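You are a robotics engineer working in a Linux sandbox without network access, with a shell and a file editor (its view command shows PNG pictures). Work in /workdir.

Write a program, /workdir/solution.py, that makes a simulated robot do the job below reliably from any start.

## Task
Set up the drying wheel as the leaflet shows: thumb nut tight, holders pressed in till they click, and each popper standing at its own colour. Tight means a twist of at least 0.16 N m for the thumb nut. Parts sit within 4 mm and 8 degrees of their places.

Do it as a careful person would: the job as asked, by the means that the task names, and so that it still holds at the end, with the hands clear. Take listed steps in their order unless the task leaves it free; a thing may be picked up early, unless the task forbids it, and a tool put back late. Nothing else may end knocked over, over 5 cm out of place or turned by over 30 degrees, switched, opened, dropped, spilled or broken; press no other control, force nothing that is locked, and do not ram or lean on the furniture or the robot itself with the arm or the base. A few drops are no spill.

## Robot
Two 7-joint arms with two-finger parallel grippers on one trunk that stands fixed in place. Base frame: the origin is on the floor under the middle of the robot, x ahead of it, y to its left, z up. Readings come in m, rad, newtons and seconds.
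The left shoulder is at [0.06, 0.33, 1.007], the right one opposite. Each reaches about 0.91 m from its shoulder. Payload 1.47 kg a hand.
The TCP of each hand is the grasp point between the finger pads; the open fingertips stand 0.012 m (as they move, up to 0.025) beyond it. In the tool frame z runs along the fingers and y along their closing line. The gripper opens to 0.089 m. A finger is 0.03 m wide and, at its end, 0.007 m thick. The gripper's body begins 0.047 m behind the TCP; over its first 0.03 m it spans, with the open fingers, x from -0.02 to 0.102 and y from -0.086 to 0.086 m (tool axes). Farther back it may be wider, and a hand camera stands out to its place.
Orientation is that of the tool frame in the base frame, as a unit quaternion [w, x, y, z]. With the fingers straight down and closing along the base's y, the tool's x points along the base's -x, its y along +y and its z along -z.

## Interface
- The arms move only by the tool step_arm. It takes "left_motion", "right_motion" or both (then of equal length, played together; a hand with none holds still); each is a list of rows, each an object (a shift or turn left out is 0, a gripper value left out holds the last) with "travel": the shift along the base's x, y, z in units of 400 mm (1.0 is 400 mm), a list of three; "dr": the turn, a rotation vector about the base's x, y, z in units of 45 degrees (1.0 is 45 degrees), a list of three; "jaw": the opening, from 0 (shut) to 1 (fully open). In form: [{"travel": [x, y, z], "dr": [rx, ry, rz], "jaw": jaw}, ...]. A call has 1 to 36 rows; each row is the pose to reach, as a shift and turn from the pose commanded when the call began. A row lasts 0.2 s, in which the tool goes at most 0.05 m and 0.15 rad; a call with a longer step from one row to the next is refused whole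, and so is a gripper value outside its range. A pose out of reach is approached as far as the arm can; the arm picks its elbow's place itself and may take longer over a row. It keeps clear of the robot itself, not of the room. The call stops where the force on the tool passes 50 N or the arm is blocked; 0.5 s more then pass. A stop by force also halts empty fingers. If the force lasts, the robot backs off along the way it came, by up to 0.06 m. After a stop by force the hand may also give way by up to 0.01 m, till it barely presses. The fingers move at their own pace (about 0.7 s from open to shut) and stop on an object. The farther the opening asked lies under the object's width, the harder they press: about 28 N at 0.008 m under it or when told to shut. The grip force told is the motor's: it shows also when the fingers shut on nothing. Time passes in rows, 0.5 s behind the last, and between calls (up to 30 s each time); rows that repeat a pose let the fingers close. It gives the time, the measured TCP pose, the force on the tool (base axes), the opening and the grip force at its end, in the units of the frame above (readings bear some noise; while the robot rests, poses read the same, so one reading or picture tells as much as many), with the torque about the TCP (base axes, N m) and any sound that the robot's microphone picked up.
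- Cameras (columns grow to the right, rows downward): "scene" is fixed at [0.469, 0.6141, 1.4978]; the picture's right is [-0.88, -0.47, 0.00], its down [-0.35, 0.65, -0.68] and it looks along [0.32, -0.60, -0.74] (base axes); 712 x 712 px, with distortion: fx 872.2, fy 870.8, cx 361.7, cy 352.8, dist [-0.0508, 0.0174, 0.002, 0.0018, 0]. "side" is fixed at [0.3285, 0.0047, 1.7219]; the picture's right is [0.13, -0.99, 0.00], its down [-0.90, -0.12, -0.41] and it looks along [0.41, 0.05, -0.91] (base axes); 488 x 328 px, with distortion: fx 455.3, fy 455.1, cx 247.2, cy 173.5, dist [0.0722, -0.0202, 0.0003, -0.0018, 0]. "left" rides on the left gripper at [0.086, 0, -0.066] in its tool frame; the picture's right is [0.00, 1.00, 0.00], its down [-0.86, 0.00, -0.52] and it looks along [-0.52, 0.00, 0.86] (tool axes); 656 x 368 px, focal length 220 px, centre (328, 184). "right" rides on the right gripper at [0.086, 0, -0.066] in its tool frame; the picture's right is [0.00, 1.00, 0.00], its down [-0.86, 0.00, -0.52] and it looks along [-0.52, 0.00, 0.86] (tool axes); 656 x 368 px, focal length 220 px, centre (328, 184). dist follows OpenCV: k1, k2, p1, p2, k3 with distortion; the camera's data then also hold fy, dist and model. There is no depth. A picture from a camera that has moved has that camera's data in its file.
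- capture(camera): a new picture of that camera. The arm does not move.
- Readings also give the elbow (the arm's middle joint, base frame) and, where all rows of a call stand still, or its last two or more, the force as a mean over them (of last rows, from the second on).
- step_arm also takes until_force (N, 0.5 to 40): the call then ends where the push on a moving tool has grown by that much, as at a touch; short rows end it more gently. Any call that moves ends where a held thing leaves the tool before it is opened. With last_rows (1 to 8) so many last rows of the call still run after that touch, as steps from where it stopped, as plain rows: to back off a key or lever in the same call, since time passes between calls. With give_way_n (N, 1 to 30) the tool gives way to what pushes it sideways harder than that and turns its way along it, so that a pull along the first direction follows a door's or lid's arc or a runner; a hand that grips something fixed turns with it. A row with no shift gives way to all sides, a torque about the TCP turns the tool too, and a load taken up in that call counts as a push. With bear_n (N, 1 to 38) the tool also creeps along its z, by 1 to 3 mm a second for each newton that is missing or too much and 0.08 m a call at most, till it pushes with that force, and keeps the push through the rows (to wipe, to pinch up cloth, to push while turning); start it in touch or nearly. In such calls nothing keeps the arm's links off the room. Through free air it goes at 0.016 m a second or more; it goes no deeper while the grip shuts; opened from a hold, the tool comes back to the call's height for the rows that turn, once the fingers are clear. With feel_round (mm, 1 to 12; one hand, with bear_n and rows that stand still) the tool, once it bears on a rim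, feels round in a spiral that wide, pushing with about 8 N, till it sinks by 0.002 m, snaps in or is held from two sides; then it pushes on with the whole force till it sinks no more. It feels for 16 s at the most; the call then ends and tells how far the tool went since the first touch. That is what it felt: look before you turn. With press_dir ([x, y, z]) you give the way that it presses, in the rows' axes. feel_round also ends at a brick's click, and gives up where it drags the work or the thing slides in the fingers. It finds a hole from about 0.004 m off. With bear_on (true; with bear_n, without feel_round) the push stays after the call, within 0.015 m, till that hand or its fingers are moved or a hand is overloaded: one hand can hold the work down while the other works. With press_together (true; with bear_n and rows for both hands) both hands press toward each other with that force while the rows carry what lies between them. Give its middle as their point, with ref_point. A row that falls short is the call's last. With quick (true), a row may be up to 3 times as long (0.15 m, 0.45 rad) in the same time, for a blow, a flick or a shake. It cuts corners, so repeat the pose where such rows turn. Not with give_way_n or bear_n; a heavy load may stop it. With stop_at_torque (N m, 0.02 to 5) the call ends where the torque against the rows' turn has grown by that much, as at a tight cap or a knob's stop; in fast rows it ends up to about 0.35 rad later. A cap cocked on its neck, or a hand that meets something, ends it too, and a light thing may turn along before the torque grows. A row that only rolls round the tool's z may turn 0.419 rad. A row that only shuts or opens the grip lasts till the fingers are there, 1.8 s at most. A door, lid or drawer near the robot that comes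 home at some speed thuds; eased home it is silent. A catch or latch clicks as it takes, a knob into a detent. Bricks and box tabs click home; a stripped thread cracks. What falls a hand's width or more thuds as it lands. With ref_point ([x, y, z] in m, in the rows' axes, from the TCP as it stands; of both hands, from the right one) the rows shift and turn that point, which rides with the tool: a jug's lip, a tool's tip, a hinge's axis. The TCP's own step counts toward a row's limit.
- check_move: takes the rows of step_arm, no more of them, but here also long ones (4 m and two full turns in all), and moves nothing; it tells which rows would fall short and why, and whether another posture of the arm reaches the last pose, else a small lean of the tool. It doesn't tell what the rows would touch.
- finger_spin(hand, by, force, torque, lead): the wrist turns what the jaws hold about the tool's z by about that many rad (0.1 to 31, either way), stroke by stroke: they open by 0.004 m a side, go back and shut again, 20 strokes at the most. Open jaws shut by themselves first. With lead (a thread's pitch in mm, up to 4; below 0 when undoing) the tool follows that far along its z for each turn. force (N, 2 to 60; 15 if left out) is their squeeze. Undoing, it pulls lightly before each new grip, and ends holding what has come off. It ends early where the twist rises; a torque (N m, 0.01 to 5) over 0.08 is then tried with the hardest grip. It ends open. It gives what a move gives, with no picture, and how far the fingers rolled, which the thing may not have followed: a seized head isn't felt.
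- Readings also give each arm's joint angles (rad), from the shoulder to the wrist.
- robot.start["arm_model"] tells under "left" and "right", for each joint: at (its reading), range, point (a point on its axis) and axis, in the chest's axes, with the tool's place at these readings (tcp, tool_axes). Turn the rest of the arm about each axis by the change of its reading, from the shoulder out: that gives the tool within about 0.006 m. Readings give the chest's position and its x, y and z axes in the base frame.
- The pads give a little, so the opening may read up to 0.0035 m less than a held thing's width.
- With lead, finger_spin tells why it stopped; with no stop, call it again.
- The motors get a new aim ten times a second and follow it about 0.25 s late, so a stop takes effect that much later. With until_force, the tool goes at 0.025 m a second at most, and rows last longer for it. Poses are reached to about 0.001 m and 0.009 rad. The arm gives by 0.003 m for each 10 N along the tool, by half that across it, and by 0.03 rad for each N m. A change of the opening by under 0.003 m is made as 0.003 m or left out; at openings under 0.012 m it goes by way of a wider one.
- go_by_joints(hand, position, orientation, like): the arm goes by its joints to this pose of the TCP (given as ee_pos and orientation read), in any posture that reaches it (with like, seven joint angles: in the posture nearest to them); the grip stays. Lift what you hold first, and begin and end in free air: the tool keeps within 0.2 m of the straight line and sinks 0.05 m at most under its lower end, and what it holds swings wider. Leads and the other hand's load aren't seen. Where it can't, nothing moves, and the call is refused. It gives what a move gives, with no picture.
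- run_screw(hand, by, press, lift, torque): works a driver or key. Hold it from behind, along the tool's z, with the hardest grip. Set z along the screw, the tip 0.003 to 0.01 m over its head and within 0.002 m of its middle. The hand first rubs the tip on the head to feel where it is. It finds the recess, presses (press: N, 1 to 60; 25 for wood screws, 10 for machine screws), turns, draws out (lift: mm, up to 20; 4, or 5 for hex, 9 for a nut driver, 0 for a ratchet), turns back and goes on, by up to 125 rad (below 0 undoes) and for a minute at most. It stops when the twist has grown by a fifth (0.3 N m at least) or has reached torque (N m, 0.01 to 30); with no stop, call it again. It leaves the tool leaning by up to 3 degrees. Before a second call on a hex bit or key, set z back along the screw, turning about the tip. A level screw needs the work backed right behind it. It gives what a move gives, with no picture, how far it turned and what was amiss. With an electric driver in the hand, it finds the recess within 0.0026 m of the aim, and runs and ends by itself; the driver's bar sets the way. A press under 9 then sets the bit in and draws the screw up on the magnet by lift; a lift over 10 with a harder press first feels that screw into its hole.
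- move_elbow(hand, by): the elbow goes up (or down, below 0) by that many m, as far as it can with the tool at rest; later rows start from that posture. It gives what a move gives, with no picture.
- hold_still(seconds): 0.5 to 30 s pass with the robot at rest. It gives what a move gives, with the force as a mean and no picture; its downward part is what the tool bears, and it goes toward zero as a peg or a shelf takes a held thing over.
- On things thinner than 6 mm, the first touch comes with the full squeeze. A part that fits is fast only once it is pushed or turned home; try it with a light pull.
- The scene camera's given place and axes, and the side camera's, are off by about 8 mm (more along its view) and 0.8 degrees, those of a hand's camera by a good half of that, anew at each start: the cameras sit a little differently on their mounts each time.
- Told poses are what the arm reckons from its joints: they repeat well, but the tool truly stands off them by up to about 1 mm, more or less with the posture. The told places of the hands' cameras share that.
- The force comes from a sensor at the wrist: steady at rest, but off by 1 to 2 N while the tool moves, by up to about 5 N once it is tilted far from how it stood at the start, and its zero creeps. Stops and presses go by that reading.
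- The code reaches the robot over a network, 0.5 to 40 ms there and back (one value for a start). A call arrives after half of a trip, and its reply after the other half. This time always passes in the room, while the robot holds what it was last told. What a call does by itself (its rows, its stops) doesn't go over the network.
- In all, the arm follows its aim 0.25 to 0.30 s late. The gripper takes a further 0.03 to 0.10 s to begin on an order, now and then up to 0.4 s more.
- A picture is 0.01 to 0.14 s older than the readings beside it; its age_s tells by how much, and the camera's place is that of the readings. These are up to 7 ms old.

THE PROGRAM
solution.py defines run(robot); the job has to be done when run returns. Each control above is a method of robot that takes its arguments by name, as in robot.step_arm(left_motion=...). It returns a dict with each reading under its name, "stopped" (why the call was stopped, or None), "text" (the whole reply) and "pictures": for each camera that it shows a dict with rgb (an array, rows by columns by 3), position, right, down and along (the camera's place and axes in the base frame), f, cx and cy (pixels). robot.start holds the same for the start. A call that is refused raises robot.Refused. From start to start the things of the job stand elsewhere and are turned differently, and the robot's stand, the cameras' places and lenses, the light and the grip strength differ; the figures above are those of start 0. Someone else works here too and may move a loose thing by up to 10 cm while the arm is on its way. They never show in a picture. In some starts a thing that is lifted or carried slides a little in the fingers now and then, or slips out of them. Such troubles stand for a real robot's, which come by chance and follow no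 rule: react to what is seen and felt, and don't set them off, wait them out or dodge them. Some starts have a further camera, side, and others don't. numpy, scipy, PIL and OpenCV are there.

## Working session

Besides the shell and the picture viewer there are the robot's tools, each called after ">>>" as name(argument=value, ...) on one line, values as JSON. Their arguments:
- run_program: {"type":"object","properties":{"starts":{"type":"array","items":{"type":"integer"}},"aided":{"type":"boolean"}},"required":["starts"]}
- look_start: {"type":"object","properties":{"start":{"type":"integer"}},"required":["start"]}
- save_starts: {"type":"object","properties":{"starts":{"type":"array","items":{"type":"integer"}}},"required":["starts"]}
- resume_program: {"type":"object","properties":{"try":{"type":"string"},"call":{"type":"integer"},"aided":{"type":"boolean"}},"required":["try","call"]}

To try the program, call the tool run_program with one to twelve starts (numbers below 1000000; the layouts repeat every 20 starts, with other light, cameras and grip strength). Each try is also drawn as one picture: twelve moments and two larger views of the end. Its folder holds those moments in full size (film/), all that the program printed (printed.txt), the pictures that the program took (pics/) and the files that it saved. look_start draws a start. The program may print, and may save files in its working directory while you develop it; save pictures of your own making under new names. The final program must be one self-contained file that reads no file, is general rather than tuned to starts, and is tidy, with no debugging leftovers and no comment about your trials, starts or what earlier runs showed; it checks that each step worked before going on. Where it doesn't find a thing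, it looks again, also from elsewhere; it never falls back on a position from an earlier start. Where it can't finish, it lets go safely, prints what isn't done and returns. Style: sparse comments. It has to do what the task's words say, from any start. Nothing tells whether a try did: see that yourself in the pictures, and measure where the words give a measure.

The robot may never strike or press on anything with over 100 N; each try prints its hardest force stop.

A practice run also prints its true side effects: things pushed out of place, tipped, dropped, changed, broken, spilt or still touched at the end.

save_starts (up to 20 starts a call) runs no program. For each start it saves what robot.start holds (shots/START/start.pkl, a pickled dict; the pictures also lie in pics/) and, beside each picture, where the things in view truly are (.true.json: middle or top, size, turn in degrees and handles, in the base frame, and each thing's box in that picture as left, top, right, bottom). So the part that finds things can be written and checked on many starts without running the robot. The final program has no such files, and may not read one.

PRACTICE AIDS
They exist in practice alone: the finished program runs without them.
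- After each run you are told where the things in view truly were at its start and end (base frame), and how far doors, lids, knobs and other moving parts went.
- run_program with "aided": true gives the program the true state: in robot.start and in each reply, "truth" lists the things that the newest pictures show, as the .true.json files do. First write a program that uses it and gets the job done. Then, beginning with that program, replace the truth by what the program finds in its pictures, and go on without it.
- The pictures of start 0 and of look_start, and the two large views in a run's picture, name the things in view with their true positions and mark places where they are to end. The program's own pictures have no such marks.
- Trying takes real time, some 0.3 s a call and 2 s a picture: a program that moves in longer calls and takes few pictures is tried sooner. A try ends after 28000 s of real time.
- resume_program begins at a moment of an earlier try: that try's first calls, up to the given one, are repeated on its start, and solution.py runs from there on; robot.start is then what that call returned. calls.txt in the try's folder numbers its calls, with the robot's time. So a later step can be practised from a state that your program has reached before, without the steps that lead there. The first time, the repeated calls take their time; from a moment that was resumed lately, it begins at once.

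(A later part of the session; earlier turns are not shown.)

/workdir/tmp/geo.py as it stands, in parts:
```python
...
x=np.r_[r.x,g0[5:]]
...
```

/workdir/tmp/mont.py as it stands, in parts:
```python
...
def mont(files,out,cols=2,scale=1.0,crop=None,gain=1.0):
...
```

View /workdir/tmp/a.png

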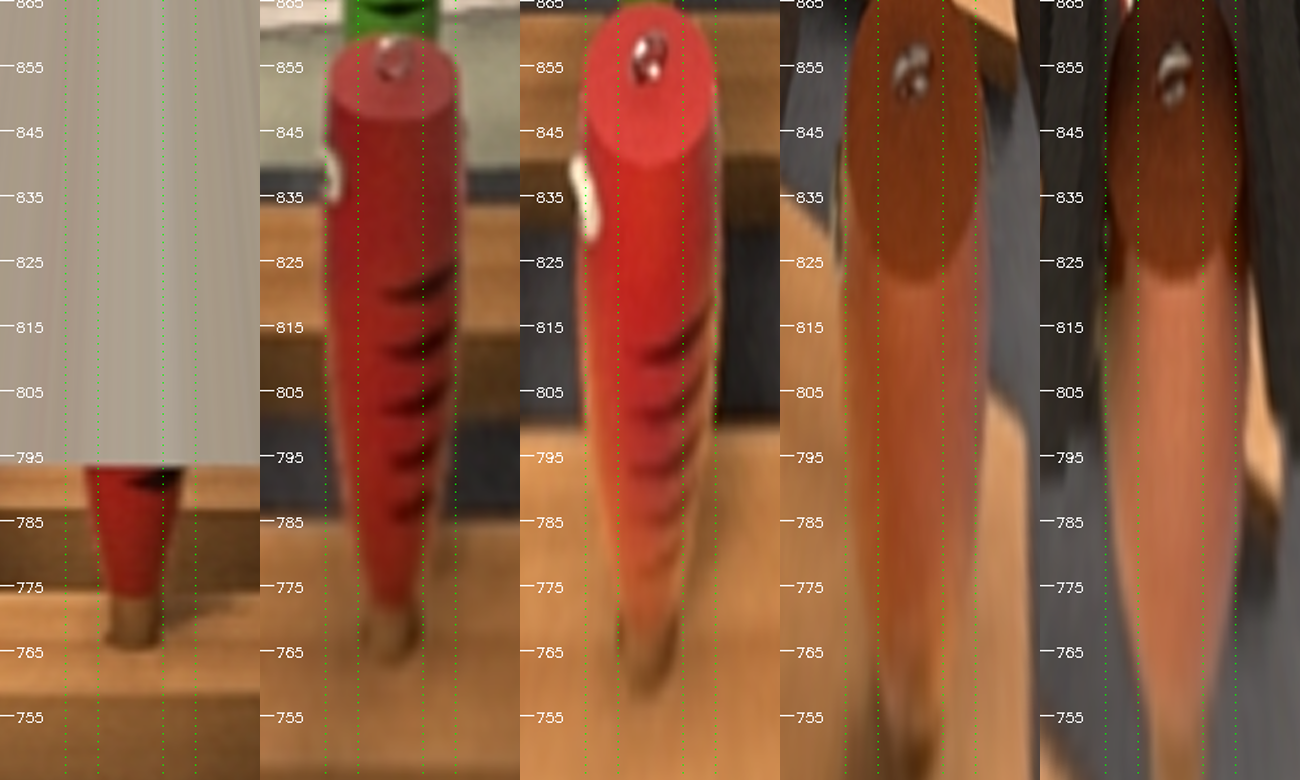

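```bash
cd /workdir; ls; ls dev tmp runs; cat dev/base.py
```

```text
dev
pics
runs
shots
solution.py
start0
tmp
dev:
__pycache__
base.py
p1_vision.py
vis.py

runs:
002_start0
003_start0
004_start0
005_start0
006_start0
007_start1
007_start10
007_start3
007_start5
007_start6
007_start8

tmp:
a.png
b.png
data.py
fixR0.npy
geo.py
m_scene0.png
m_scene1.png
m_side0.png
m_side1.png
mont.py
mounts.pkl
summ.py
t1.py
t2.py
import numpy as np, os, pickle, time
from scipy.spatial.transform import Rotation as Rot
DOWN = Rot.from_quat([1, 0, 0, 0])
def quat(q): return Rot.from_quat([q[1], q[2], q[3], q[0]])
def att(head, lean=0):
    return Rot.from_euler('z', head, degrees=True) * Rot.from_euler('y', -lean, degrees=True) * DOWN
def angles(R, h):
    M = R.as_matrix(); head = np.degrees(np.arctan2(M[0, 1], -M[1, 1]))
    if h == 'left' and head > 165: head -= 360
    if h == 'right' and head < -165: head += 360
    u = np.array([np.cos(np.radians(head)), np.sin(np.radians(head)), 0])
    return np.array([head, np.degrees(np.arctan2(M[:, 2] @ u, -M[2, 2]))])
def tcp(point, head, lean, ahead):
    return np.array(point) - att(head, lean).as_matrix()[:, 2] * ahead
class Dev:
    def __init__(s, robot):
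        s.r = robot; s.o = robot.start; s.log = []; s.cmd = {}
        for h in ('left', 'right'): s.sync(h)
    def show(s, h, tag=''):
        o = s.o
        extra = [l[:260] for l in o['text'].split('\n') if not l.startswith(('t:', 'left_', 'right_', 'chest', 'right joints allow', 'left joints allow')) and l != o['stopped']]
        print(tag, h[0], o['t'], o[h + '_ee_pos'], 'F', o[h + '_contact_force'], 'M', o[h + '_moment'], 'gap', o[h + '_finger_gap'], o[h + '_finger_force'], (o['stopped'] or '')[:90].replace('the force on the tool changed by as much as was asked','TOUCH'), extra or '')
    def sync(s, h): s.cmd[h] = [np.array(s.o[h + '_ee_pos']), angles(quat(s.o[h + '_orientation']), h)]
    def go(s, h, p, a=None, jaw=None, step=0.04, hold=0, tag='', quiet=False, **kw):
        s.sync(h); p0, a0 = s.cmd[h]; R0 = quat(s.o[h + '_orientation'])
        turn = a is not None
        a = a0 if a is None else np.array(a, float)
        d = np.array(p) - p0
        n = int(max(np.linalg.norm(d) / step, np.radians(np.linalg.norm(a - a0)) / 0.13)) + 1
        rows = []
        for i in range(n + hold):
            t = min(i + 1, n) / n
            rows.append(dict(travel=list(d * t / 0.4)))
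            if turn: rows[-1]['dr'] = list((att(*(a0 + t * (a - a0))) * R0.inv()).as_rotvec() / (np.pi / 4))
        if abs(a[0] - a0[0]) > 170 or len(rows) > 36:
            s.go(h, p0 + d / 2, (a + a0) / 2, jaw, step, 0, tag, **kw)
            return s.go(h, p, a, jaw, step, hold, tag, **kw)
        if jaw is not None:
            for q in rows: q['jaw'] = jaw / 0.089
        s.o = o = s.r.step_arm(**{h + '_motion': rows}, **kw)
        s.sync(h)
        if tag or o['stopped'] or 'out of reach' in o['text']: s.show(h, tag)
        return o
    def exact(s, h, p, a, **kw):
        s.go(h, p, a, hold=2, **kw); s.go(h, p, a, hold=1)
    def rel(s, h, d, **kw): return s.go(h, s.cmd[h][0] + d, **kw)
    def jaw(s, h, g): return s.rel(h, [0, 0, 0], jaw=g, hold=1)
    def call(s, name, h, **kw):
        s.o = getattr(s.r, name)(hand=h, **kw); s.sync(h); s.show(h, name)
    def cap(s, cam, tag=''):
        o = s.r.capture(camera=cam)
        s.log.append(dict(cam=cam, tag=tag, pic=o['pictures'][cam], truth=o.get('truth'), read={k: v for k, v in s.o.items() if k not in ('pictures',)}))
        pickle.dump(s.log, open('log.pkl', 'wb'))
        return o
    def truth(s, name, cam='scene'):
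        o = s.cap(cam, name)
        print('   TRUTH', [(t['name'], t['centre'], t['yaw'], t['tilt']) for t in o['truth'] if any(n in t['name'] for n in name.split()) and (t['name'] not in ('popper', 'lure holder') or t['centre'][1] < 0.12)])
```

```bash
cd /workdir; cat dev/p1_vision.py; cat tmp/data.py; cat tmp/mont.py
```

```text
"""Set up the drying wheel: wheel, clamp collar, thumb nut, six holders, six poppers."""
from dataclasses import dataclass, field

import cv2
import numpy as np
from scipy.ndimage import gaussian_filter1d
from scipy.optimize import least_squares, linear_sum_assignment
from scipy.spatial.transform import Rotation as Rot

UP = np.array([0.0, 0.0, 1.0])

# Sizes of the kit (m).
SEAT_CIRCLE, RING_RADIUS, WHEEL_RADIUS, DISC_HEIGHT = 0.065, 0.0162, 0.085, 0.008
HUB_RADIUS, HUB_HEIGHT, PIN_OFFSET = 0.021, 0.016, 0.013
FLANGE_RADIUS, FLANGE_HEIGHT, PIN_HEIGHT, SHAFT_HEIGHT = 0.020, 0.062, 0.007, 0.041


def level(angle):
    return np.array([np.cos(angle), np.sin(angle), 0.0])


def wrap(angle):
    return (angle + np.pi) % (2 * np.pi) - np.pi


def apart(a, b):
    return float(np.hypot(a[0] - b[0], a[1] - b[1]))


def circle(centre, radius, count):
    angles = np.arange(count) * 2 * np.pi / count
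    return np.asarray(centre) + radius * np.stack([np.cos(angles), np.sin(angles), 0 * angles], -1)


@dataclass
class Pose:
    at: np.ndarray
    turn: Rot = field(default_factory=Rot.identity)

    def __call__(self, points):
        return self.turn.apply(points) + self.at

    def __mul__(self, other):
        return Pose(self(other.at), self.turn * other.turn)

    def inverse(self):
        return Pose(-self.turn.inv().apply(self.at), self.turn.inv())

    @property
    def axis(self):
        return self.turn.apply(UP)

    @property
    def tilt(self):
        return float(np.arccos(np.clip(self.axis[2], -1, 1)))

    @property
    def yaw(self):
        x = self.turn.apply([1, 0, 0])
        return float(np.arctan2(x[1], x[0]))


def upright(at, yaw=0.0):
    return Pose(np.array(at, float), Rot.from_euler('z', yaw))


@dataclass
class Shape:
    """A round part. Its origin is the middle of its top face; rims are (centre, radius),
    solids are convex lathe profiles of (z, radius)."""
    name: str
    rims: list
    solids: list = field(default_factory=list)
    radius: float = 0.0
    height: float = 0.0
    bore: float = 0.0


def round_part(name, radius, bore, *solids):
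    rims = [((0, 0, 0), r) for r in (radius, bore) if r]
    return Shape(name, rims, list(solids), radius, -solids[-1][-1][0], bore)


SEATS = np.array([SEAT_CIRCLE * level(np.radians(30 + 60 * k)) for k in range(6)])
WHEEL = Shape('wheel', [(seat, RING_RADIUS) for seat in SEATS], radius=HUB_RADIUS, height=DISC_HEIGHT)
FLANGE = Shape('motor', [((0, 0, 0), FLANGE_RADIUS)])
COLLAR = round_part('clamp collar', 0.012, 0.0045, [(0, 0.012), (-0.008, 0.012)])
NUT = round_part('thumb nut', 0.016, 0.0045, [(0, 0.016), (-0.016, 0.016)])
HOLDER = round_part('holder', 0.009, 0.005, [(0, 0.009), (-0.022, 0.009)], [(-0.022, 0.0045), (-0.030, 0.0045)])
POPPER = round_part('popper', 0.011, 0, [(0, 0.011), (-0.02, 0.011), (-0.05, 0.009), (-0.082, 0.005)],
                    [(-0.082, 0.004), (-0.102, 0.004)])


class View:
    """A hand camera's picture. mount is the camera's true pose in its told frame."""

    def __init__(self, picture, mount, tool, hand_hulls):
        self.rgb = picture['rgb'].astype(np.float32)
        axes = np.array([picture['right'], picture['down'], picture['along']], float).T
        self.told = Pose(np.array(picture['position'], float), Rot.from_matrix(axes))
        self.focal = picture['f']
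        self.middle = np.array([picture['cx'], picture['cy']]) - 0.5
        self.tool, self.hand_hulls = tool, hand_hulls
        self.remount(mount)

    def remount(self, mount):
        camera = self.told * mount
        self.eye, self.axes = camera.at, camera.turn.as_matrix()
        self.free = np.zeros(self.rgb.shape[:2], np.uint8)
        self.free[2:-2, 2:-2] = 1
        for hull in self.hand_hulls:
            corners = np.clip(self.project(self.tool(hull)), -5000, 5000)
            cv2.fillConvexPoly(self.free, cv2.convexHull(corners.round().astype(np.int32)), 0)

    def project(self, points):
        local = (np.asarray(points) - self.eye) @ self.axes
        return self.focal * local[..., :2] / np.maximum(local[..., 2:], 1e-3) + self.middle

    def sample(self, pixels):
        grid = np.clip(pixels, -9, 9999).astype(np.float32).reshape(-1, pixels.shape[-2], 2)
        colours = cv2.remap(self.rgb, grid, None, cv2.INTER_CUBIC, borderMode=cv2.BORDER_REPLICATE)
        return np.maximum(colours, 0).reshape(pixels.shape[:-1] + (3,))

    def shows(self, pixels):
        index = np.clip(pixels.round(), 0, np.array(self.free.shape[::-1]) - 1).astype(int)
        return self.free[index[..., 1], index[..., 0]] > 0

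    def colour(self, points):
        """Median colour of the points that are in sight, or None."""
        pixels = self.project(points)
        seen = self.shows(pixels)
        return np.median(self.sample(pixels)[seen], axis=0) + 1 if seen.mean() > 0.3 else None


class Plan:
    """A view redrawn as a map of one horizontal plane."""

    def __init__(self, view, centre, half, cell):
        steps = np.arange(-half, half + cell / 2, cell)
        self.points = np.stack(np.broadcast_arrays(centre[0] + steps[None], centre[1] + steps[:, None], centre[2]), -1)
        pixels = view.project(self.points)
        self.cell, self.seen = cell, view.shows(pixels)
        shade = cv2.GaussianBlur(np.log(view.sample(pixels) + 12), (0, 0), 0.9)
        gx, gy = (cv2.Sobel(shade, cv2.CV_32F, *d, scale=1 / 8) for d in ((1, 0), (0, 1)))
        power = (gx * gx + gy * gy).sum(2)
        floor = 4 * np.median(power[self.seen]) + 2e-5 if self.seen.any() else 1.0
        weight = (self.seen / (power + floor)).astype(np.float32)
        self.grain = [(gx * gx - gy * gy).sum(2) * weight, (2 * gx * gy).sum(2) * weight]

    def roundness(self, radius):
        """For each cell, how much of a circle of this radius round it is edge (at most 1)."""
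        reach = int(radius / self.cell) + 3
        y, x = np.mgrid[-reach:reach + 1, -reach:reach + 1]
        band = np.exp(-0.5 * ((np.hypot(x, y) - radius / self.cell) / 0.6) ** 2)
        angle = 2 * np.arctan2(y, x)
        return sum(cv2.filter2D(grain, -1, (band * wave(angle) / band.sum()).astype(np.float32))
                   for grain, wave in zip(self.grain, (np.cos, np.sin)))

    def peaks(self, score, least, most=30):
        tops = np.argwhere((score >= cv2.dilate(score, np.ones((7, 7), np.uint8))) & (score > least))
        tops = sorted(map(tuple, tops), key=lambda top: -score[top])[:most]
        return [self.points[top] for top in tops]


def outline(view, shape, pose):
    """Points (in the part's frame) and picture normals of the edges that the part should show."""
    points, normals = [], []

    def add(ring, keep=True):
        pixels = view.project(pose(ring))
        along = np.roll(pixels, -1, 0) - np.roll(pixels, 1, 0)
        normal = np.stack([along[:, 1], -along[:, 0]], -1) / (np.linalg.norm(along, axis=1)[:, None] + 1e-9)
        keep = keep & view.shows(pixels)
        points.append(ring[keep])
        normals.append(normal[keep])

    for centre, radius in shape.rims:
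        add(circle(centre, radius, 40 if radius > 0.006 else 24))
    hidden = [view.project(pose(circle(*shape.rims[0], 40)))]
    for profile in shape.solids:
        knots = np.vstack([circle((0, 0, z), r, 48) for z, r in profile])
        pixels = view.project(pose(knots)).astype(np.float32)
        order = cv2.convexHull(pixels, returnPoints=False)[:, 0]
        order = np.append(order, order[0])
        path = np.append(0, np.cumsum(np.linalg.norm(np.diff(pixels[order], axis=0), axis=1)))
        marks = np.linspace(0, path[-1], int(np.clip(path[-1] / 2.5, 8, 120)), endpoint=False)
        ring = np.stack([np.interp(marks, path, knots[order, k]) for k in range(3)], -1)
        keep = np.ones(len(ring), bool)
        for cover in hidden:
            cover = cv2.convexHull(cover.astype(np.float32))
            keep &= [cv2.pointPolygonTest(cover, tuple(p), True) < -1 for p in view.project(pose(ring))]
        add(ring, keep)
        hidden.append(pixels)
    return np.vstack(points), np.vstack(normals)


def nearest_edges(view, pixels, normals, width):
    """Offsets along the normals to the clearest edge within width pixels; nan where there is none."""
    steps = np.arange(-width - 1, width + 1.01, 0.25)
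    strips = np.sqrt(view.sample(pixels[:, None] + steps[None, :, None] * normals[:, None]) + 4)
    slope = np.linalg.norm(gaussian_filter1d(strips, 2.5, axis=1, order=1), axis=2) * 4
    crest = np.zeros_like(slope)
    inner = slope[:, 1:-1]
    crest[:, 1:-1] = inner * (inner > slope[:, :-2]) * (inner >= slope[:, 2:])
    best = np.clip((crest * np.exp(-0.5 * (steps / width) ** 2)).argmax(1), 1, len(steps) - 2)
    before, top, after = (slope[np.arange(len(best)), best + k] for k in (-1, 0, 1))
    offset = steps[best] + 0.125 * (before - after) / np.minimum(before - 2 * top + after, -1e-6)
    return np.where((crest[np.arange(len(best)), best] > 0.12) & (np.abs(offset) <= width + 0.5), offset, np.nan)


def track(views, shape, start, freedom, widths=(4, 2.5, 1.5, 1.5)):
    """Fit a part's edges. Each row of freedom is one standard deviation of (shift, turn) from start.
    Gives the pose and the share of edge points that were met."""
    def posed(x):
        change = x @ freedom
        return Pose(start.at + change[:3], Rot.from_rotvec(change[3:]) * start.turn)

    x, met = np.zeros(len(freedom)), 0.0
    for width in widths:
        pose, matches, expected = posed(x), [], 0
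        for view in views:
            points, normals = outline(view, shape, pose)
            if len(points):
                pixels = view.project(pose(points))
                offset = nearest_edges(view, pixels, normals, width)
                found = np.isfinite(offset)
                matches.append((view, points[found], normals[found], (pixels + offset[:, None] * normals)[found]))
                expected += len(points)
        if sum(len(match[1]) for match in matches) < 12:
            return pose, 0.0

        def misses(x):
            pose = posed(x)
            return np.concatenate([((view.project(pose(p)) - edge) * n).sum(1) for view, p, n, edge in matches])

        for _ in range(3):
            miss = misses(x)
            slope = np.stack([(misses(x + step) - miss) * 100 for step in np.eye(len(x)) / 100], -1)
            weighted = slope.T / (1 + (miss / (0.3 * width)) ** 2)
            x = x - np.linalg.solve(weighted @ slope + np.eye(len(x)), weighted @ miss + x)
        met = float((np.abs(misses(x)) < 0.7).sum() / expected)
    return posed(x), met


def loose(across=0.0, height=0.0, tilt=0.0, yaw=0.0):
    spread = np.diag([across, across, height, tilt, tilt, yaw])
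    return spread[spread.any(1)]


def find_wheel(view, centre, half, heights):
    """The best level hexagon of seat rings in the view (its yaw up to a sixth of a turn), or None."""
    best = (0.4, None)
    for z in heights:
        plan = Plan(view, (centre[0], centre[1], z), half + WHEEL_RADIUS, 0.002)
        rings = cv2.dilate(plan.roundness(RING_RADIUS), np.ones((3, 3), np.uint8))
        for yaw in np.radians(np.arange(0, 60, 3)):
            cells = (upright((0, 0, 0), yaw)(SEATS) / plan.cell).round().astype(int)
            score = sum(np.roll(rings, (-y, -x), (0, 1)) for x, y, _ in cells) / 6
            top = np.unravel_index(score.argmax(), score.shape)
            if score[top] > best[0]:
                best = (score[top], upright(plan.points[top], yaw))
    if best[1] is None:
        return None
    pose, _ = track([view], WHEEL, best[1], loose(0.01, 0.01, 0.02, 0.1), (6, 4))
    pose, met = track([view], WHEEL, pose, loose(0.01, 0.01, 0.05, 0.1), (2.5, 1.5))
    return pose if met > 0.55 else None


def pin_hole_facing(view, wheel):
    """The wheel's pose with its x axis through the hub's pin hole, or None."""
    turns = [wheel * upright((0, 0, 0), k * np.pi / 3) for k in range(6)]
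    shades = [view.colour(pose(circle((PIN_OFFSET, 0, HUB_HEIGHT), 0.0015, 8))) for pose in turns]
    shades = np.array([np.inf if shade is None else shade.mean() for shade in shades])
    darkest, second = np.sort(shades)[:2]
    return turns[shades.argmin()] if np.isfinite(second) and darkest < 0.8 * second else None


def camera_mount(sightings):
    """The camera's mount error and the wheel's pose from (view, wheel as seen) pairs; also the misfit in pixels."""
    first = sightings[0][1]
    marks = []
    for view, seen in sightings:
        sixths = round(wrap(first.yaw - seen.yaw) / (np.pi / 3))
        marks.append(view.project((seen * upright((0, 0, 0), sixths * np.pi / 3))(SEATS)))

    def unpack(x):
        return Pose(x[:3], Rot.from_rotvec(x[3:6])), Pose(first.at + x[6:9], Rot.from_rotvec(x[9:]) * upright(UP, first.yaw).turn)

    def misses(x):
        mount, wheel = unpack(x)
        rows = [x[:3] / 0.01, x[3:6] / 0.01, x[9:11] / 0.005]
        for (view, _), mark in zip(sightings, marks):
            local = (view.told * mount).inverse()(wheel(SEATS))
            rows.append((view.focal * local[:, :2] / local[:, 2:] + view.middle - mark).ravel() / 0.5)
        return np.concatenate(rows)

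    fit = least_squares(misses, np.zeros(12), x_scale=1e-3)
    return *unpack(fit.x), float(np.sqrt(np.mean(fit.fun[8:] ** 2)) * 0.5)


# The hand, in the tool frame.
CAMERA_AT = np.array([0.086, 0.0, -0.066])
CAMERA_AXIS = np.array([-0.5172, 0.0, 0.8559])


def fingertip(gap):
    """How far the fingertips stand beyond the TCP at this opening."""
    return np.sqrt(0.055 ** 2 - (gap / 2 - 0.0088) ** 2) - 0.030


def finger_hulls(gap):
    """Corner points of the convex pieces of both fingers."""
    tip, pad = fingertip(gap), gap / 2
    blade = [(0.0155, pad, pad + 0.0075, tip + 0.0005), (0.0165, pad, pad + 0.013, tip - 0.038)]
    knuckle = [(0.019, pad, pad + 0.022, tip - 0.036), (0.019, pad, pad + 0.042, tip - 0.058),
               (0.019, 0.012, 0.05, -0.085)]
    return [np.array([(sx * x, side * y, z) for x, near, far, z in piece for sx in (-1, 1) for y in (near, far)])
            for piece in (blade, knuckle) for side in (-1, 1)]
import sys; sys.path[:0]=['/workdir/dev','/workdir/tmp']
import pickle, time
from p1_vision import *
from mont import mont
np.set_printoptions(precision=2,suppress=True,linewidth=170)
NOM=Pose(np.zeros(3))
def mk(l,mount=NOM):
    h=l['cam']; r=l['read']; q=r[h+'_orientation']
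    tool=Pose(np.array(r[h+'_ee_pos']),Rot.from_quat([*q[1:],q[0]]))
    return View(l['pic'],mount,tool,finger_hulls(r[h+'_finger_gap']))
def tru(l,n): return [np.array(t['centre']) for t in l['truth'] if t['name']==n]
def drawn(v,shape,pose,scale=4,pad=15,mask=False,gain=1.3):
    p,n=outline(v,shape,pose); uv=v.project(pose(p))
    lo=np.maximum(uv.min(0)-pad,0).astype(int); hi=(uv.max(0)+pad).astype(int)
    im=np.clip(v.rgb*gain,0,255).astype(np.uint8)[...,::-1].copy()
    if mask: im[v.free==0,0]=120
    im=cv2.resize(im[lo[1]:hi[1],lo[0]:hi[0]],None,fx=scale,fy=scale,interpolation=cv2.INTER_CUBIC)
    for u in uv: cv2.circle(im,tuple(np.round((u-lo+.5)*scale-.5).astype(int).tolist()),1 if scale>2 else 0,(0,255,0),-1)
    return im
def calib(Ls,c):
    S=[]
    for l in Ls:
        v=mk(l); w=find_wheel(v,c,0.03,c[2]+np.arange(-0.016,0.017,0.008))
        if w: S.append((v,w))
    return (*camera_mount(S),len(S))
import sys,cv2,numpy as np
def mont(files,out,cols=2,scale=1.0,crop=None,gain=1.0):
    ims=[]
    for f in files:
        im=cv2.imread(f) if isinstance(f,str) else f
        if crop: im=im[crop[1]:crop[3],crop[0]:crop[2]]
        im=cv2.resize(cv2.convertScaleAbs(im,alpha=gain),None,fx=scale,fy=scale,interpolation=cv2.INTER_CUBIC)
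        if isinstance(f,str): cv2.putText(im,f.split('/')[-1][:-4],(5,15),0,0.5,(0,255,255),1)
        ims.append(im)
    H=max(i.shape[0] for i in ims);W=max(i.shape[1] for i in ims)
    ims=[cv2.copyMakeBorder(i,0,H-i.shape[0],0,W-i.shape[1],0) for i in ims]
    while len(ims)%cols: ims.append(np.zeros_like(ims[0]))
    cv2.imwrite(out,np.vstack([np.hstack(ims[i:i+cols]) for i in range(0,len(ims),cols)]))
```

View /workdir/start0/pics/000_scene.png

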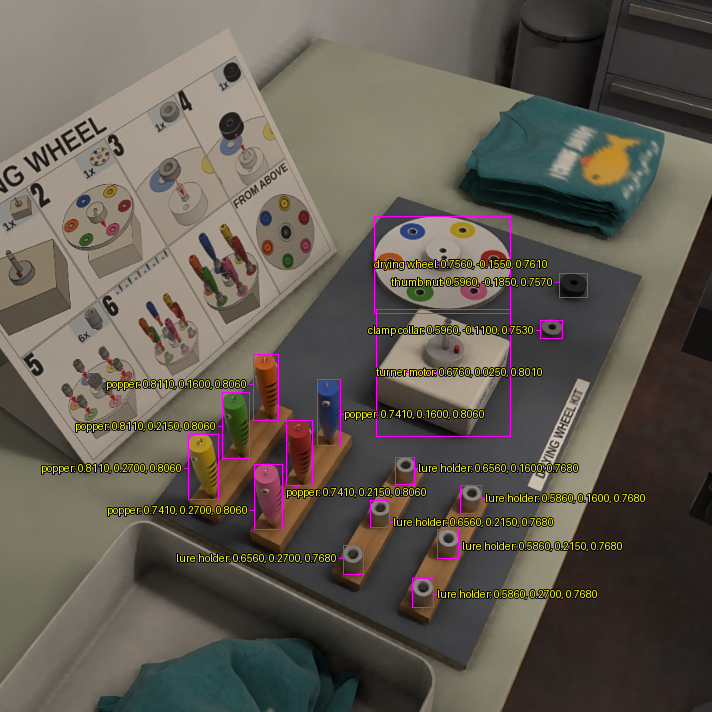

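```bash
cd /workdir; cat solution.py; ls runs/007_start1/pics runs/006_start0/pics; cat runs/006_start0/calls.txt | cut -c1-150 | head -5; python3 - <<'E'
import sys; sys.path.insert(0,'tmp')
from data import *
L=pickle.load(open('runs/007_start1/log.pkl','rb'))
ims=[L[i]['pic']['rgb'][...,::-1].copy() for i in (0,14,8,18,19,21)]
mont(ims,'tmp/a.png',2)
print(L[0]['truth'][:3])
E
```

```text
import sys; sys.path.insert(0, '/workdir/dev')
from base import *
def run(robot):
    d = Dev(robot); up = np.array([0, 0, 1.])
    T = {}
    for t in robot.start['truth']: T.setdefault(t['name'], []).append(np.array(t['centre']))
    def look(h, p, z, head, lean, tag, aim=True):
        R = att(head, lean).as_matrix(); ax = R @ [-0.5172, 0, 0.8559]
        cam = np.array(p) - ax * z
        d.go(h, cam - R @ [0.086, 0, -0.066], (head, lean), hold=1); d.cap(h, tag)
    h = 'left'
    d.go(h, [0.45, 0.3, 1.0], (-90, 0))
    h = 'right'
    d.go(h, [0.5, -0.25, 1.0], (90, 0))
    look(h, [0.62, -0.15, 0.75], 0.30, 0, 31, 'survey')
    W = T['drying wheel'][0]; M = T['turner motor'][0]
    for head, lean, z in ((14, 31, 0.22), (-50, 10, 0.18), (14, 5, 0.18), (14, 31, 0.15), (80, 10, 0.18), (130, 0, 0.18)):
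        look(h, W - ([0.03, 0, 0] if head == 130 else 0), z, head, lean, 'wheel')
    d.go(h, [0.62, -0.1, 0.93], (30, 20))
    look(h, [*M[:2], 0.811], 0.17, 30, 31, 'motor')
    look(h, [*M[:2], 0.811], 0.16, 70, 10, 'motor')
    look(h, [*M[:2], 0.811], 0.16, -10, 10, 'motor')
    d.go(h, [0.56, -0.12, 0.93], (20, 20))
    for n in ('clamp collar', 'thumb nut'):
        look(h, T[n][0], 0.14, 20, 31, n)
        d.go(h, T[n][0] + 0.045 * up, (30, 3), hold=1); d.cap(h, n)
    d.go(h, [0.5, -0.3, 1.0], (20, 20))
    h = 'left'
    look(h, [0.62, 0.15, 0.75], 0.30, 0, 31, 'survey')
    for head, lean, z in ((-26, 31, 0.17), (-100, 5, 0.17), (40, 8, 0.17)):
        look(h, [*M[:2], 0.811], z, head, lean, 'motor')
    d.go(h, [0.6, 0.18, 0.92], (-20, 31))
    look(h, T['lure holder'][1] + 0.015 * up, 0.14, -20, 31, 'holder')
    d.go(h, [0.6, 0.18, 0.92], (-20, 31))
    for k in (0, 3):
        look(h, T['popper'][k] + 0.05 * up, 0.14, -15, 31, 'popper')
    look(h, [0.776, 0.215, 0.84], 0.15, -15, 8, 'popper')
runs/006_start0/pics:
063_right.json
063_right.png
068_left.json
068_left.png
071_left.json
071_left.png
085_left.json
085_left.png
110_left.json
110_left.png
114_left.json
114_left.png
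127_left.json
127_left.png
152_left.json
152_left.png
156_left.json
156_left.png
169_left.json
169_left.png
171_left.json
171_left.png
175_left.json
175_left.png
179_left.json
179_left.png
181_left.json
181_left.png
184_left.json
184_left.png
187_left.json
187_left.png
191_left.json
191_left.png
192_scene.json
192_scene.png
194_left.json
194_left.png
197_left.json
197_left.png
201_left.json
201_left.png
203_left.json
203_left.png
205_left.json
205_left.png
209_left.json
209_left.png
213_left.json
213_left.png
214_scene.json
214_scene.png
216_left.json
216_left.png
219_left.json
219_left.png
223_left.json
223_left.png
225_left.json
225_left.png
227_left.json
227_left.png
230_left.json
230_left.png
235_left.json
235_left.png
236_scene.json
236_scene.png
238_left.json
238_left.png
241_left.json
241_left.png

runs/007_start1/pics:
000_left.json
000_left.png
000_right.json
000_right.png
000_scene.json
000_scene.png
000_side.json
000_side.png
005_right.json
005_right.png
007_right.json
007_right.png
010_right.json
010_right.png
012_right.json
012_right.png
014_right.json
014_right.png
017_right.json
017_right.png
019_right.json
019_right.png
023_right.json
023_right.png
025_right.json
025_right.png
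028_right.json
028_right.png
031_right.json
031_right.png
033_right.json
033_right.png
036_right.json
036_right.png
038_right.json
038_right.png
042_left.json
042_left.png
044_left.json
044_left.png
046_left.json
046_left.png
049_left.json
049_left.png
052_left.json
052_left.png
056_left.json
056_left.png
058_left.json
058_left.png
060_left.json
060_left.png
1 3.0 s step_arm
2 6.4 s step_arm
3 7.6 s step_arm
4 7.7 s capture
5 9.4 s step_arm
[{'name': 'turner motor', 'centre': [0.676, 0.025, 0.801], 'size': [0.11, 0.11, 0.103], 'yaw': -90.0, 'tilt': 0, 'foot_top_z': [0.749, 0.852]}, {'name': 'drying wheel', 'centre': [0.756, -0.155, 0.761], 'size': [0.17, 0.17, 0.024], 'yaw': -150.0, 'tilt': 0, 'foot_top_z': [0.749, 0.773]}, {'name': 'clamp collar', 'centre': [0.596, -0.11, 0.753], 'size': [0.024, 0.024, 0.008], 'yaw': -90.0, 'tilt': 0, 'foot_top_z': [0.749, 0.757]}]
```

View /workdir/tmp/a.png

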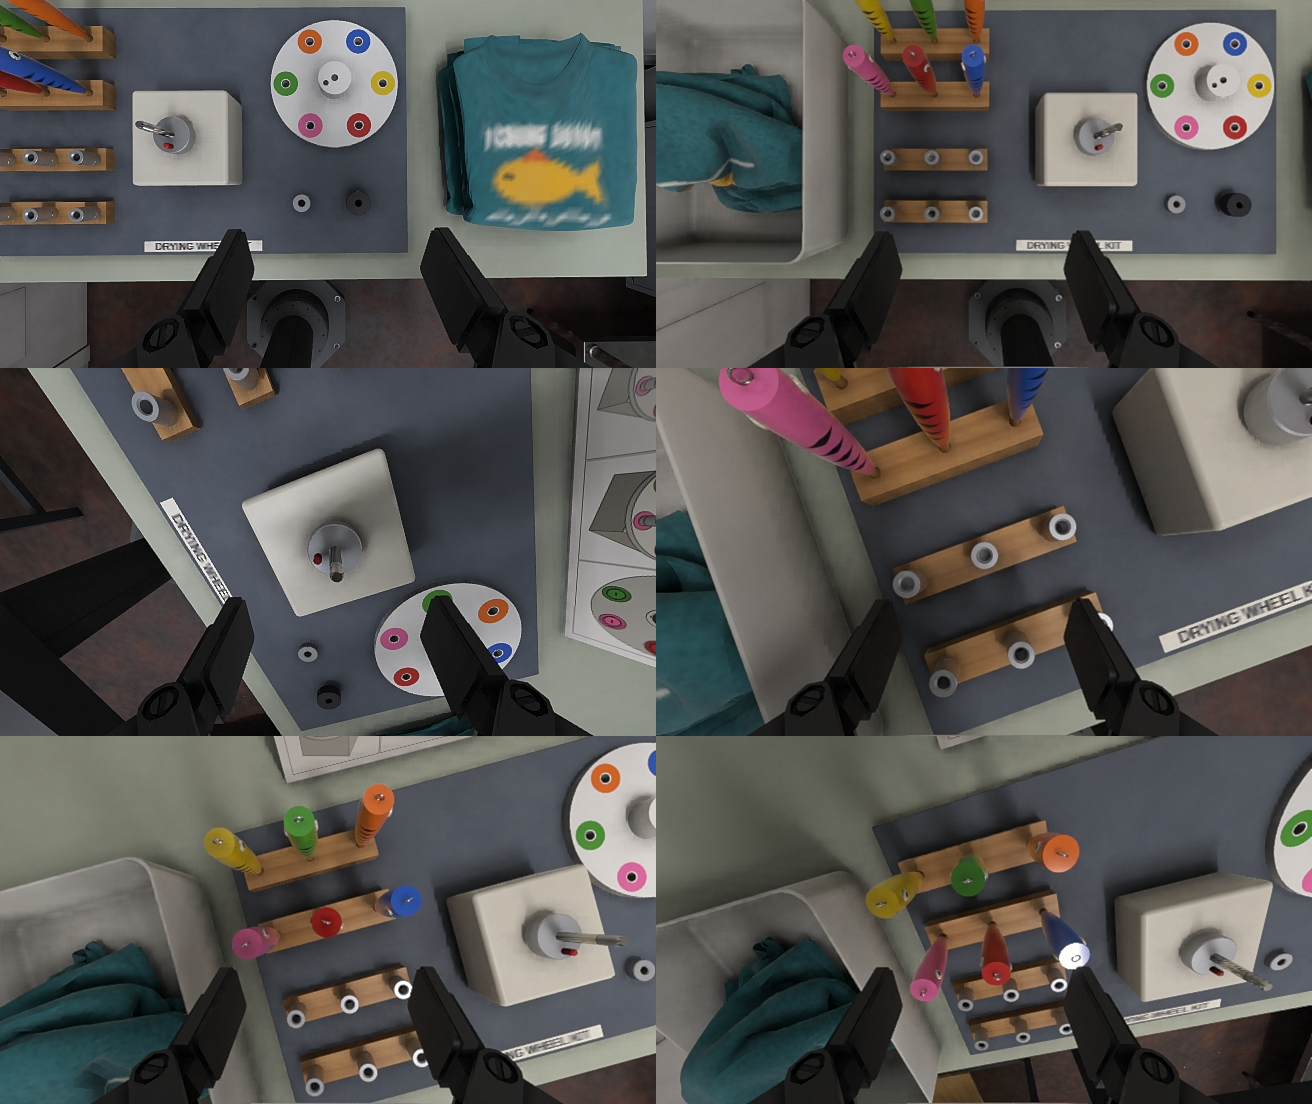

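```bash
cd /workdir; python3 - <<'E'
import pickle, json, numpy as np
s=pickle.load(open('shots/0/start.pkl','rb'))
print(s.keys())
for h in ('left','right'):
    m=s['arm_model'][h]
    print(h, type(m), m.keys() if isinstance(m,dict) else len(m))
    print(json.dumps(m,default=lambda o:o.tolist())[:1500])
for n in (0,10):
    t=json.load(open(f'shots/{n}/pics/000_scene.true.json'))
    t=t['things'] if isinstance(t,dict) and 'things' in t else t
    print([(x['name'][:6],x['centre'],x['yaw']) for x in t][:5])
print([ (n,pickle.load(open(f'shots/{n}/start.pkl','rb'))['chest position']) for n in (0,3,10)])
E
cat tmp/geo.py | head -40
```

```text
dict_keys(['stopped', 'text', 't', 'left_ee_pos', 'left_orientation', 'left_contact_force', 'left_moment', 'left_finger_gap', 'left_finger_force', 'left_joint angles', 'left_elbow', 'right_ee_pos', 'right_orientation', 'right_contact_force', 'right_moment', 'right_finger_gap', 'right_finger_force', 'right_joint angles', 'right_elbow', 'chest position', 'chest axes', 'pictures', 'arm_model'])
left <class 'dict'> dict_keys(['at', 'range', 'point', 'axis', 'slides', 'tcp', 'tool_axes'])
{"at": [0.64891, -0.41399, -0.28449, 2.2033, -0.11624, 1.33867, -2.7276], "range": [[-3.05433, 3.05433], [-2.02458, 2.05949], [-3.05433, 3.05433], [-0.05236, 3.15905], [-3.05433, 3.05433], [-1.65806, 3.10669], [-3.05433, 3.05433]], "point": [[0.06, 0.33, 0.0], [0.06, 0.33, 0.0], [-0.0339, 0.4012, 0.2682], [0.0118, 0.3851, 0.2885], [0.3367, 0.2521, 0.2847], [0.3367, 0.2521, 0.2847], [0.4063, 0.2215, 0.1877]], "axis": [[0.0, 0.0, -1.0], [0.6043, 0.7968, 0.0], [0.3205, -0.2431, -0.9155], [0.3753, 0.92, -0.1129], [-0.891, 0.3916, 0.2299], [0.4024, 0.9155, 0.0], [-0.0002, 0.0001, 1.0]], "slides": [false, false, false, false, false, false, false], "tcp":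 [0.4063, 0.2215, 0.0379], "tool_axes": [[-1.0, 0.0, -0.0002], [0.0, 1.0, -0.0001], [0.0002, -0.0001, -1.0]]}
right <class 'dict'> dict_keys(['at', 'range', 'point', 'axis', 'slides', 'tcp', 'tool_axes'])
{"at": [0.94841, -0.1878, -0.44349, 2.06019, -0.08465, 1.25245, -2.60159], "range": [[-3.05433, 3.05433], [-2.02458, 2.05949], [-3.05433, 3.05433], [-0.05236, 3.15905], [-3.05433, 3.05433], [-1.65806, 3.10669], [-3.05433, 3.05433]], "point": [[0.06, -0.33, 0.0], [0.06, -0.33, 0.0], [0.0281, -0.3744, 0.2879], [0.0736, -0.3497, 0.2967], [0.377, -0.1762, 0.2628], [0.377, -0.1762, 0.2628], [0.4423, -0.1373, 0.1658]], "axis": [[0.0, 0.0, 1.0], [-0.8125, 0.583, 0.0], [-0.1088, -0.1516, 0.9824], [-0.4881, 0.8691, 0.0801], [0.8155, 0.4868, -0.3131], [-0.5126, 0.8586, -0.0002], [0.0, -0.0002, -1.0]], "slides": [false, false, false, false, false, false, false], "tcp": [0.4423, -0.1373, 0.016], "tool_axes": [[-1.0, 0.0018, 0.0], [0.0018, 1.0, -0.0002], [0.0, -0.0002, -1.0]]}
[('turner', [0.676, 0.025, 0.801], -90.0), ('drying', [0.756, -0.155, 0.761], -150.0), ('clamp ', [0.596, -0.11, 0.753], -90.0), ('popper', [0.741, 0.215, 0.806], 60.0), ('popper', [0.811, 0.27, 0.806], 85.0)]
[('turner', [0.67, 0.027, 0.801], -92.0), ('drying', [0.745, -0.155, 0.761], -152.0), ('clamp ', [0.587, -0.105, 0.753], -92.0), ('popper', [0.741, 0.216, 0.806], 58.0), ('popper', [0.812, 0.269, 0.806], 83.0)]
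[(0, [-0.0, 0.0001, 1.0071]), (3, [0.0001, -0.0002, 1.0069]), (10, [0.0001, 0.0, 1.007])]
import sys; sys.path[:0]=['dev','tmp']
from vis import *
from mont import mont
np.set_printoptions(precision=4,suppress=True,linewidth=150)
L=pickle.load(open('runs/003_start0/log.pkl','rb'))
L2=pickle.load(open('runs/002_start0/log.pkl','rb'))
P=[l['pic'] for l in L if l['tag']=='wheel']; P=P[:3]+P[8:]+[l['pictures']['right'] for l in L2[4:7]]
V=[View(p) for p in P]
def u(a): return np.array([np.cos(a),np.sin(a),0])
# g: x y z yaw R rring hubh rhub rbore pinoff rpin rhole
g0=np.array([0.756,-0.155,0.757,np.radians(120),0.0685,0.0175,0.016,0.021,0.0045,0.0135,0.0035,0.005])
def circs(g):
    c=g[:3]; out=[(c+g[4]*u(g[3]+np.radians(30+60*k)),g[5]) for k in range(6)]
    top=c+[0,0,g[6]]
    return out+[(c,0.085),(top,g[7]),(top,g[8]),(top+g[9]*u(g[3]),g[10])]+[(o[0],g[11]) for o in out]
obs=[]
for i,v in enumerate(V):
    im=v.plan([0.756,-0.155,0.757],0.1,0.0005)
    sat=(im.max(2)-im.min(2))/(im.max(2)+1)>0.42
    n,lab,st,ce=cv2.connectedComponentsWithStats(sat.astype(np.uint8))
    for k in range(1,n):
        if st[k,4]>3100:
            p=np.array([0.856-ce[k,1]*0.0005,-0.055-ce[k,0]*0.0005,0.757])
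            j=np.argmin([np.linalg.norm(p-c[0]) for c in circs(g0)[:6]]); obs.append((i,j,v.project(p)))
def f(x):
    g=g0.copy(); g[:5]=x[6:]; C=circs(g)
    for v in V: v.set(x[:6])
    return np.concatenate([V[i].project(C[j][0])-uv for i,j,uv in obs])
r=least_squares(f,np.r_[np.zeros(6),g0[:5]],loss='soft_l1',x_scale=1e-3); print(len(obs),r.x,np.std(r.fun))
x=np.r_[r.x,g0[5:]]
for w in (5,3,2,1.5):
    for v in V: v.set(x[:6])
    E=[]
    for i,v in enumerate(V):
        for j,(c,rad) in enumerate(circs(x[6:])):
            if j>=10: continue
            uv,ok,_=edges(v,c,rad,w)
            if j==6: 
                d=circle(c,rad)-c; ok&=((circle(c,rad)-v.c)*d).sum(1)>0
            E.append((i,j,uv[ok]))
```

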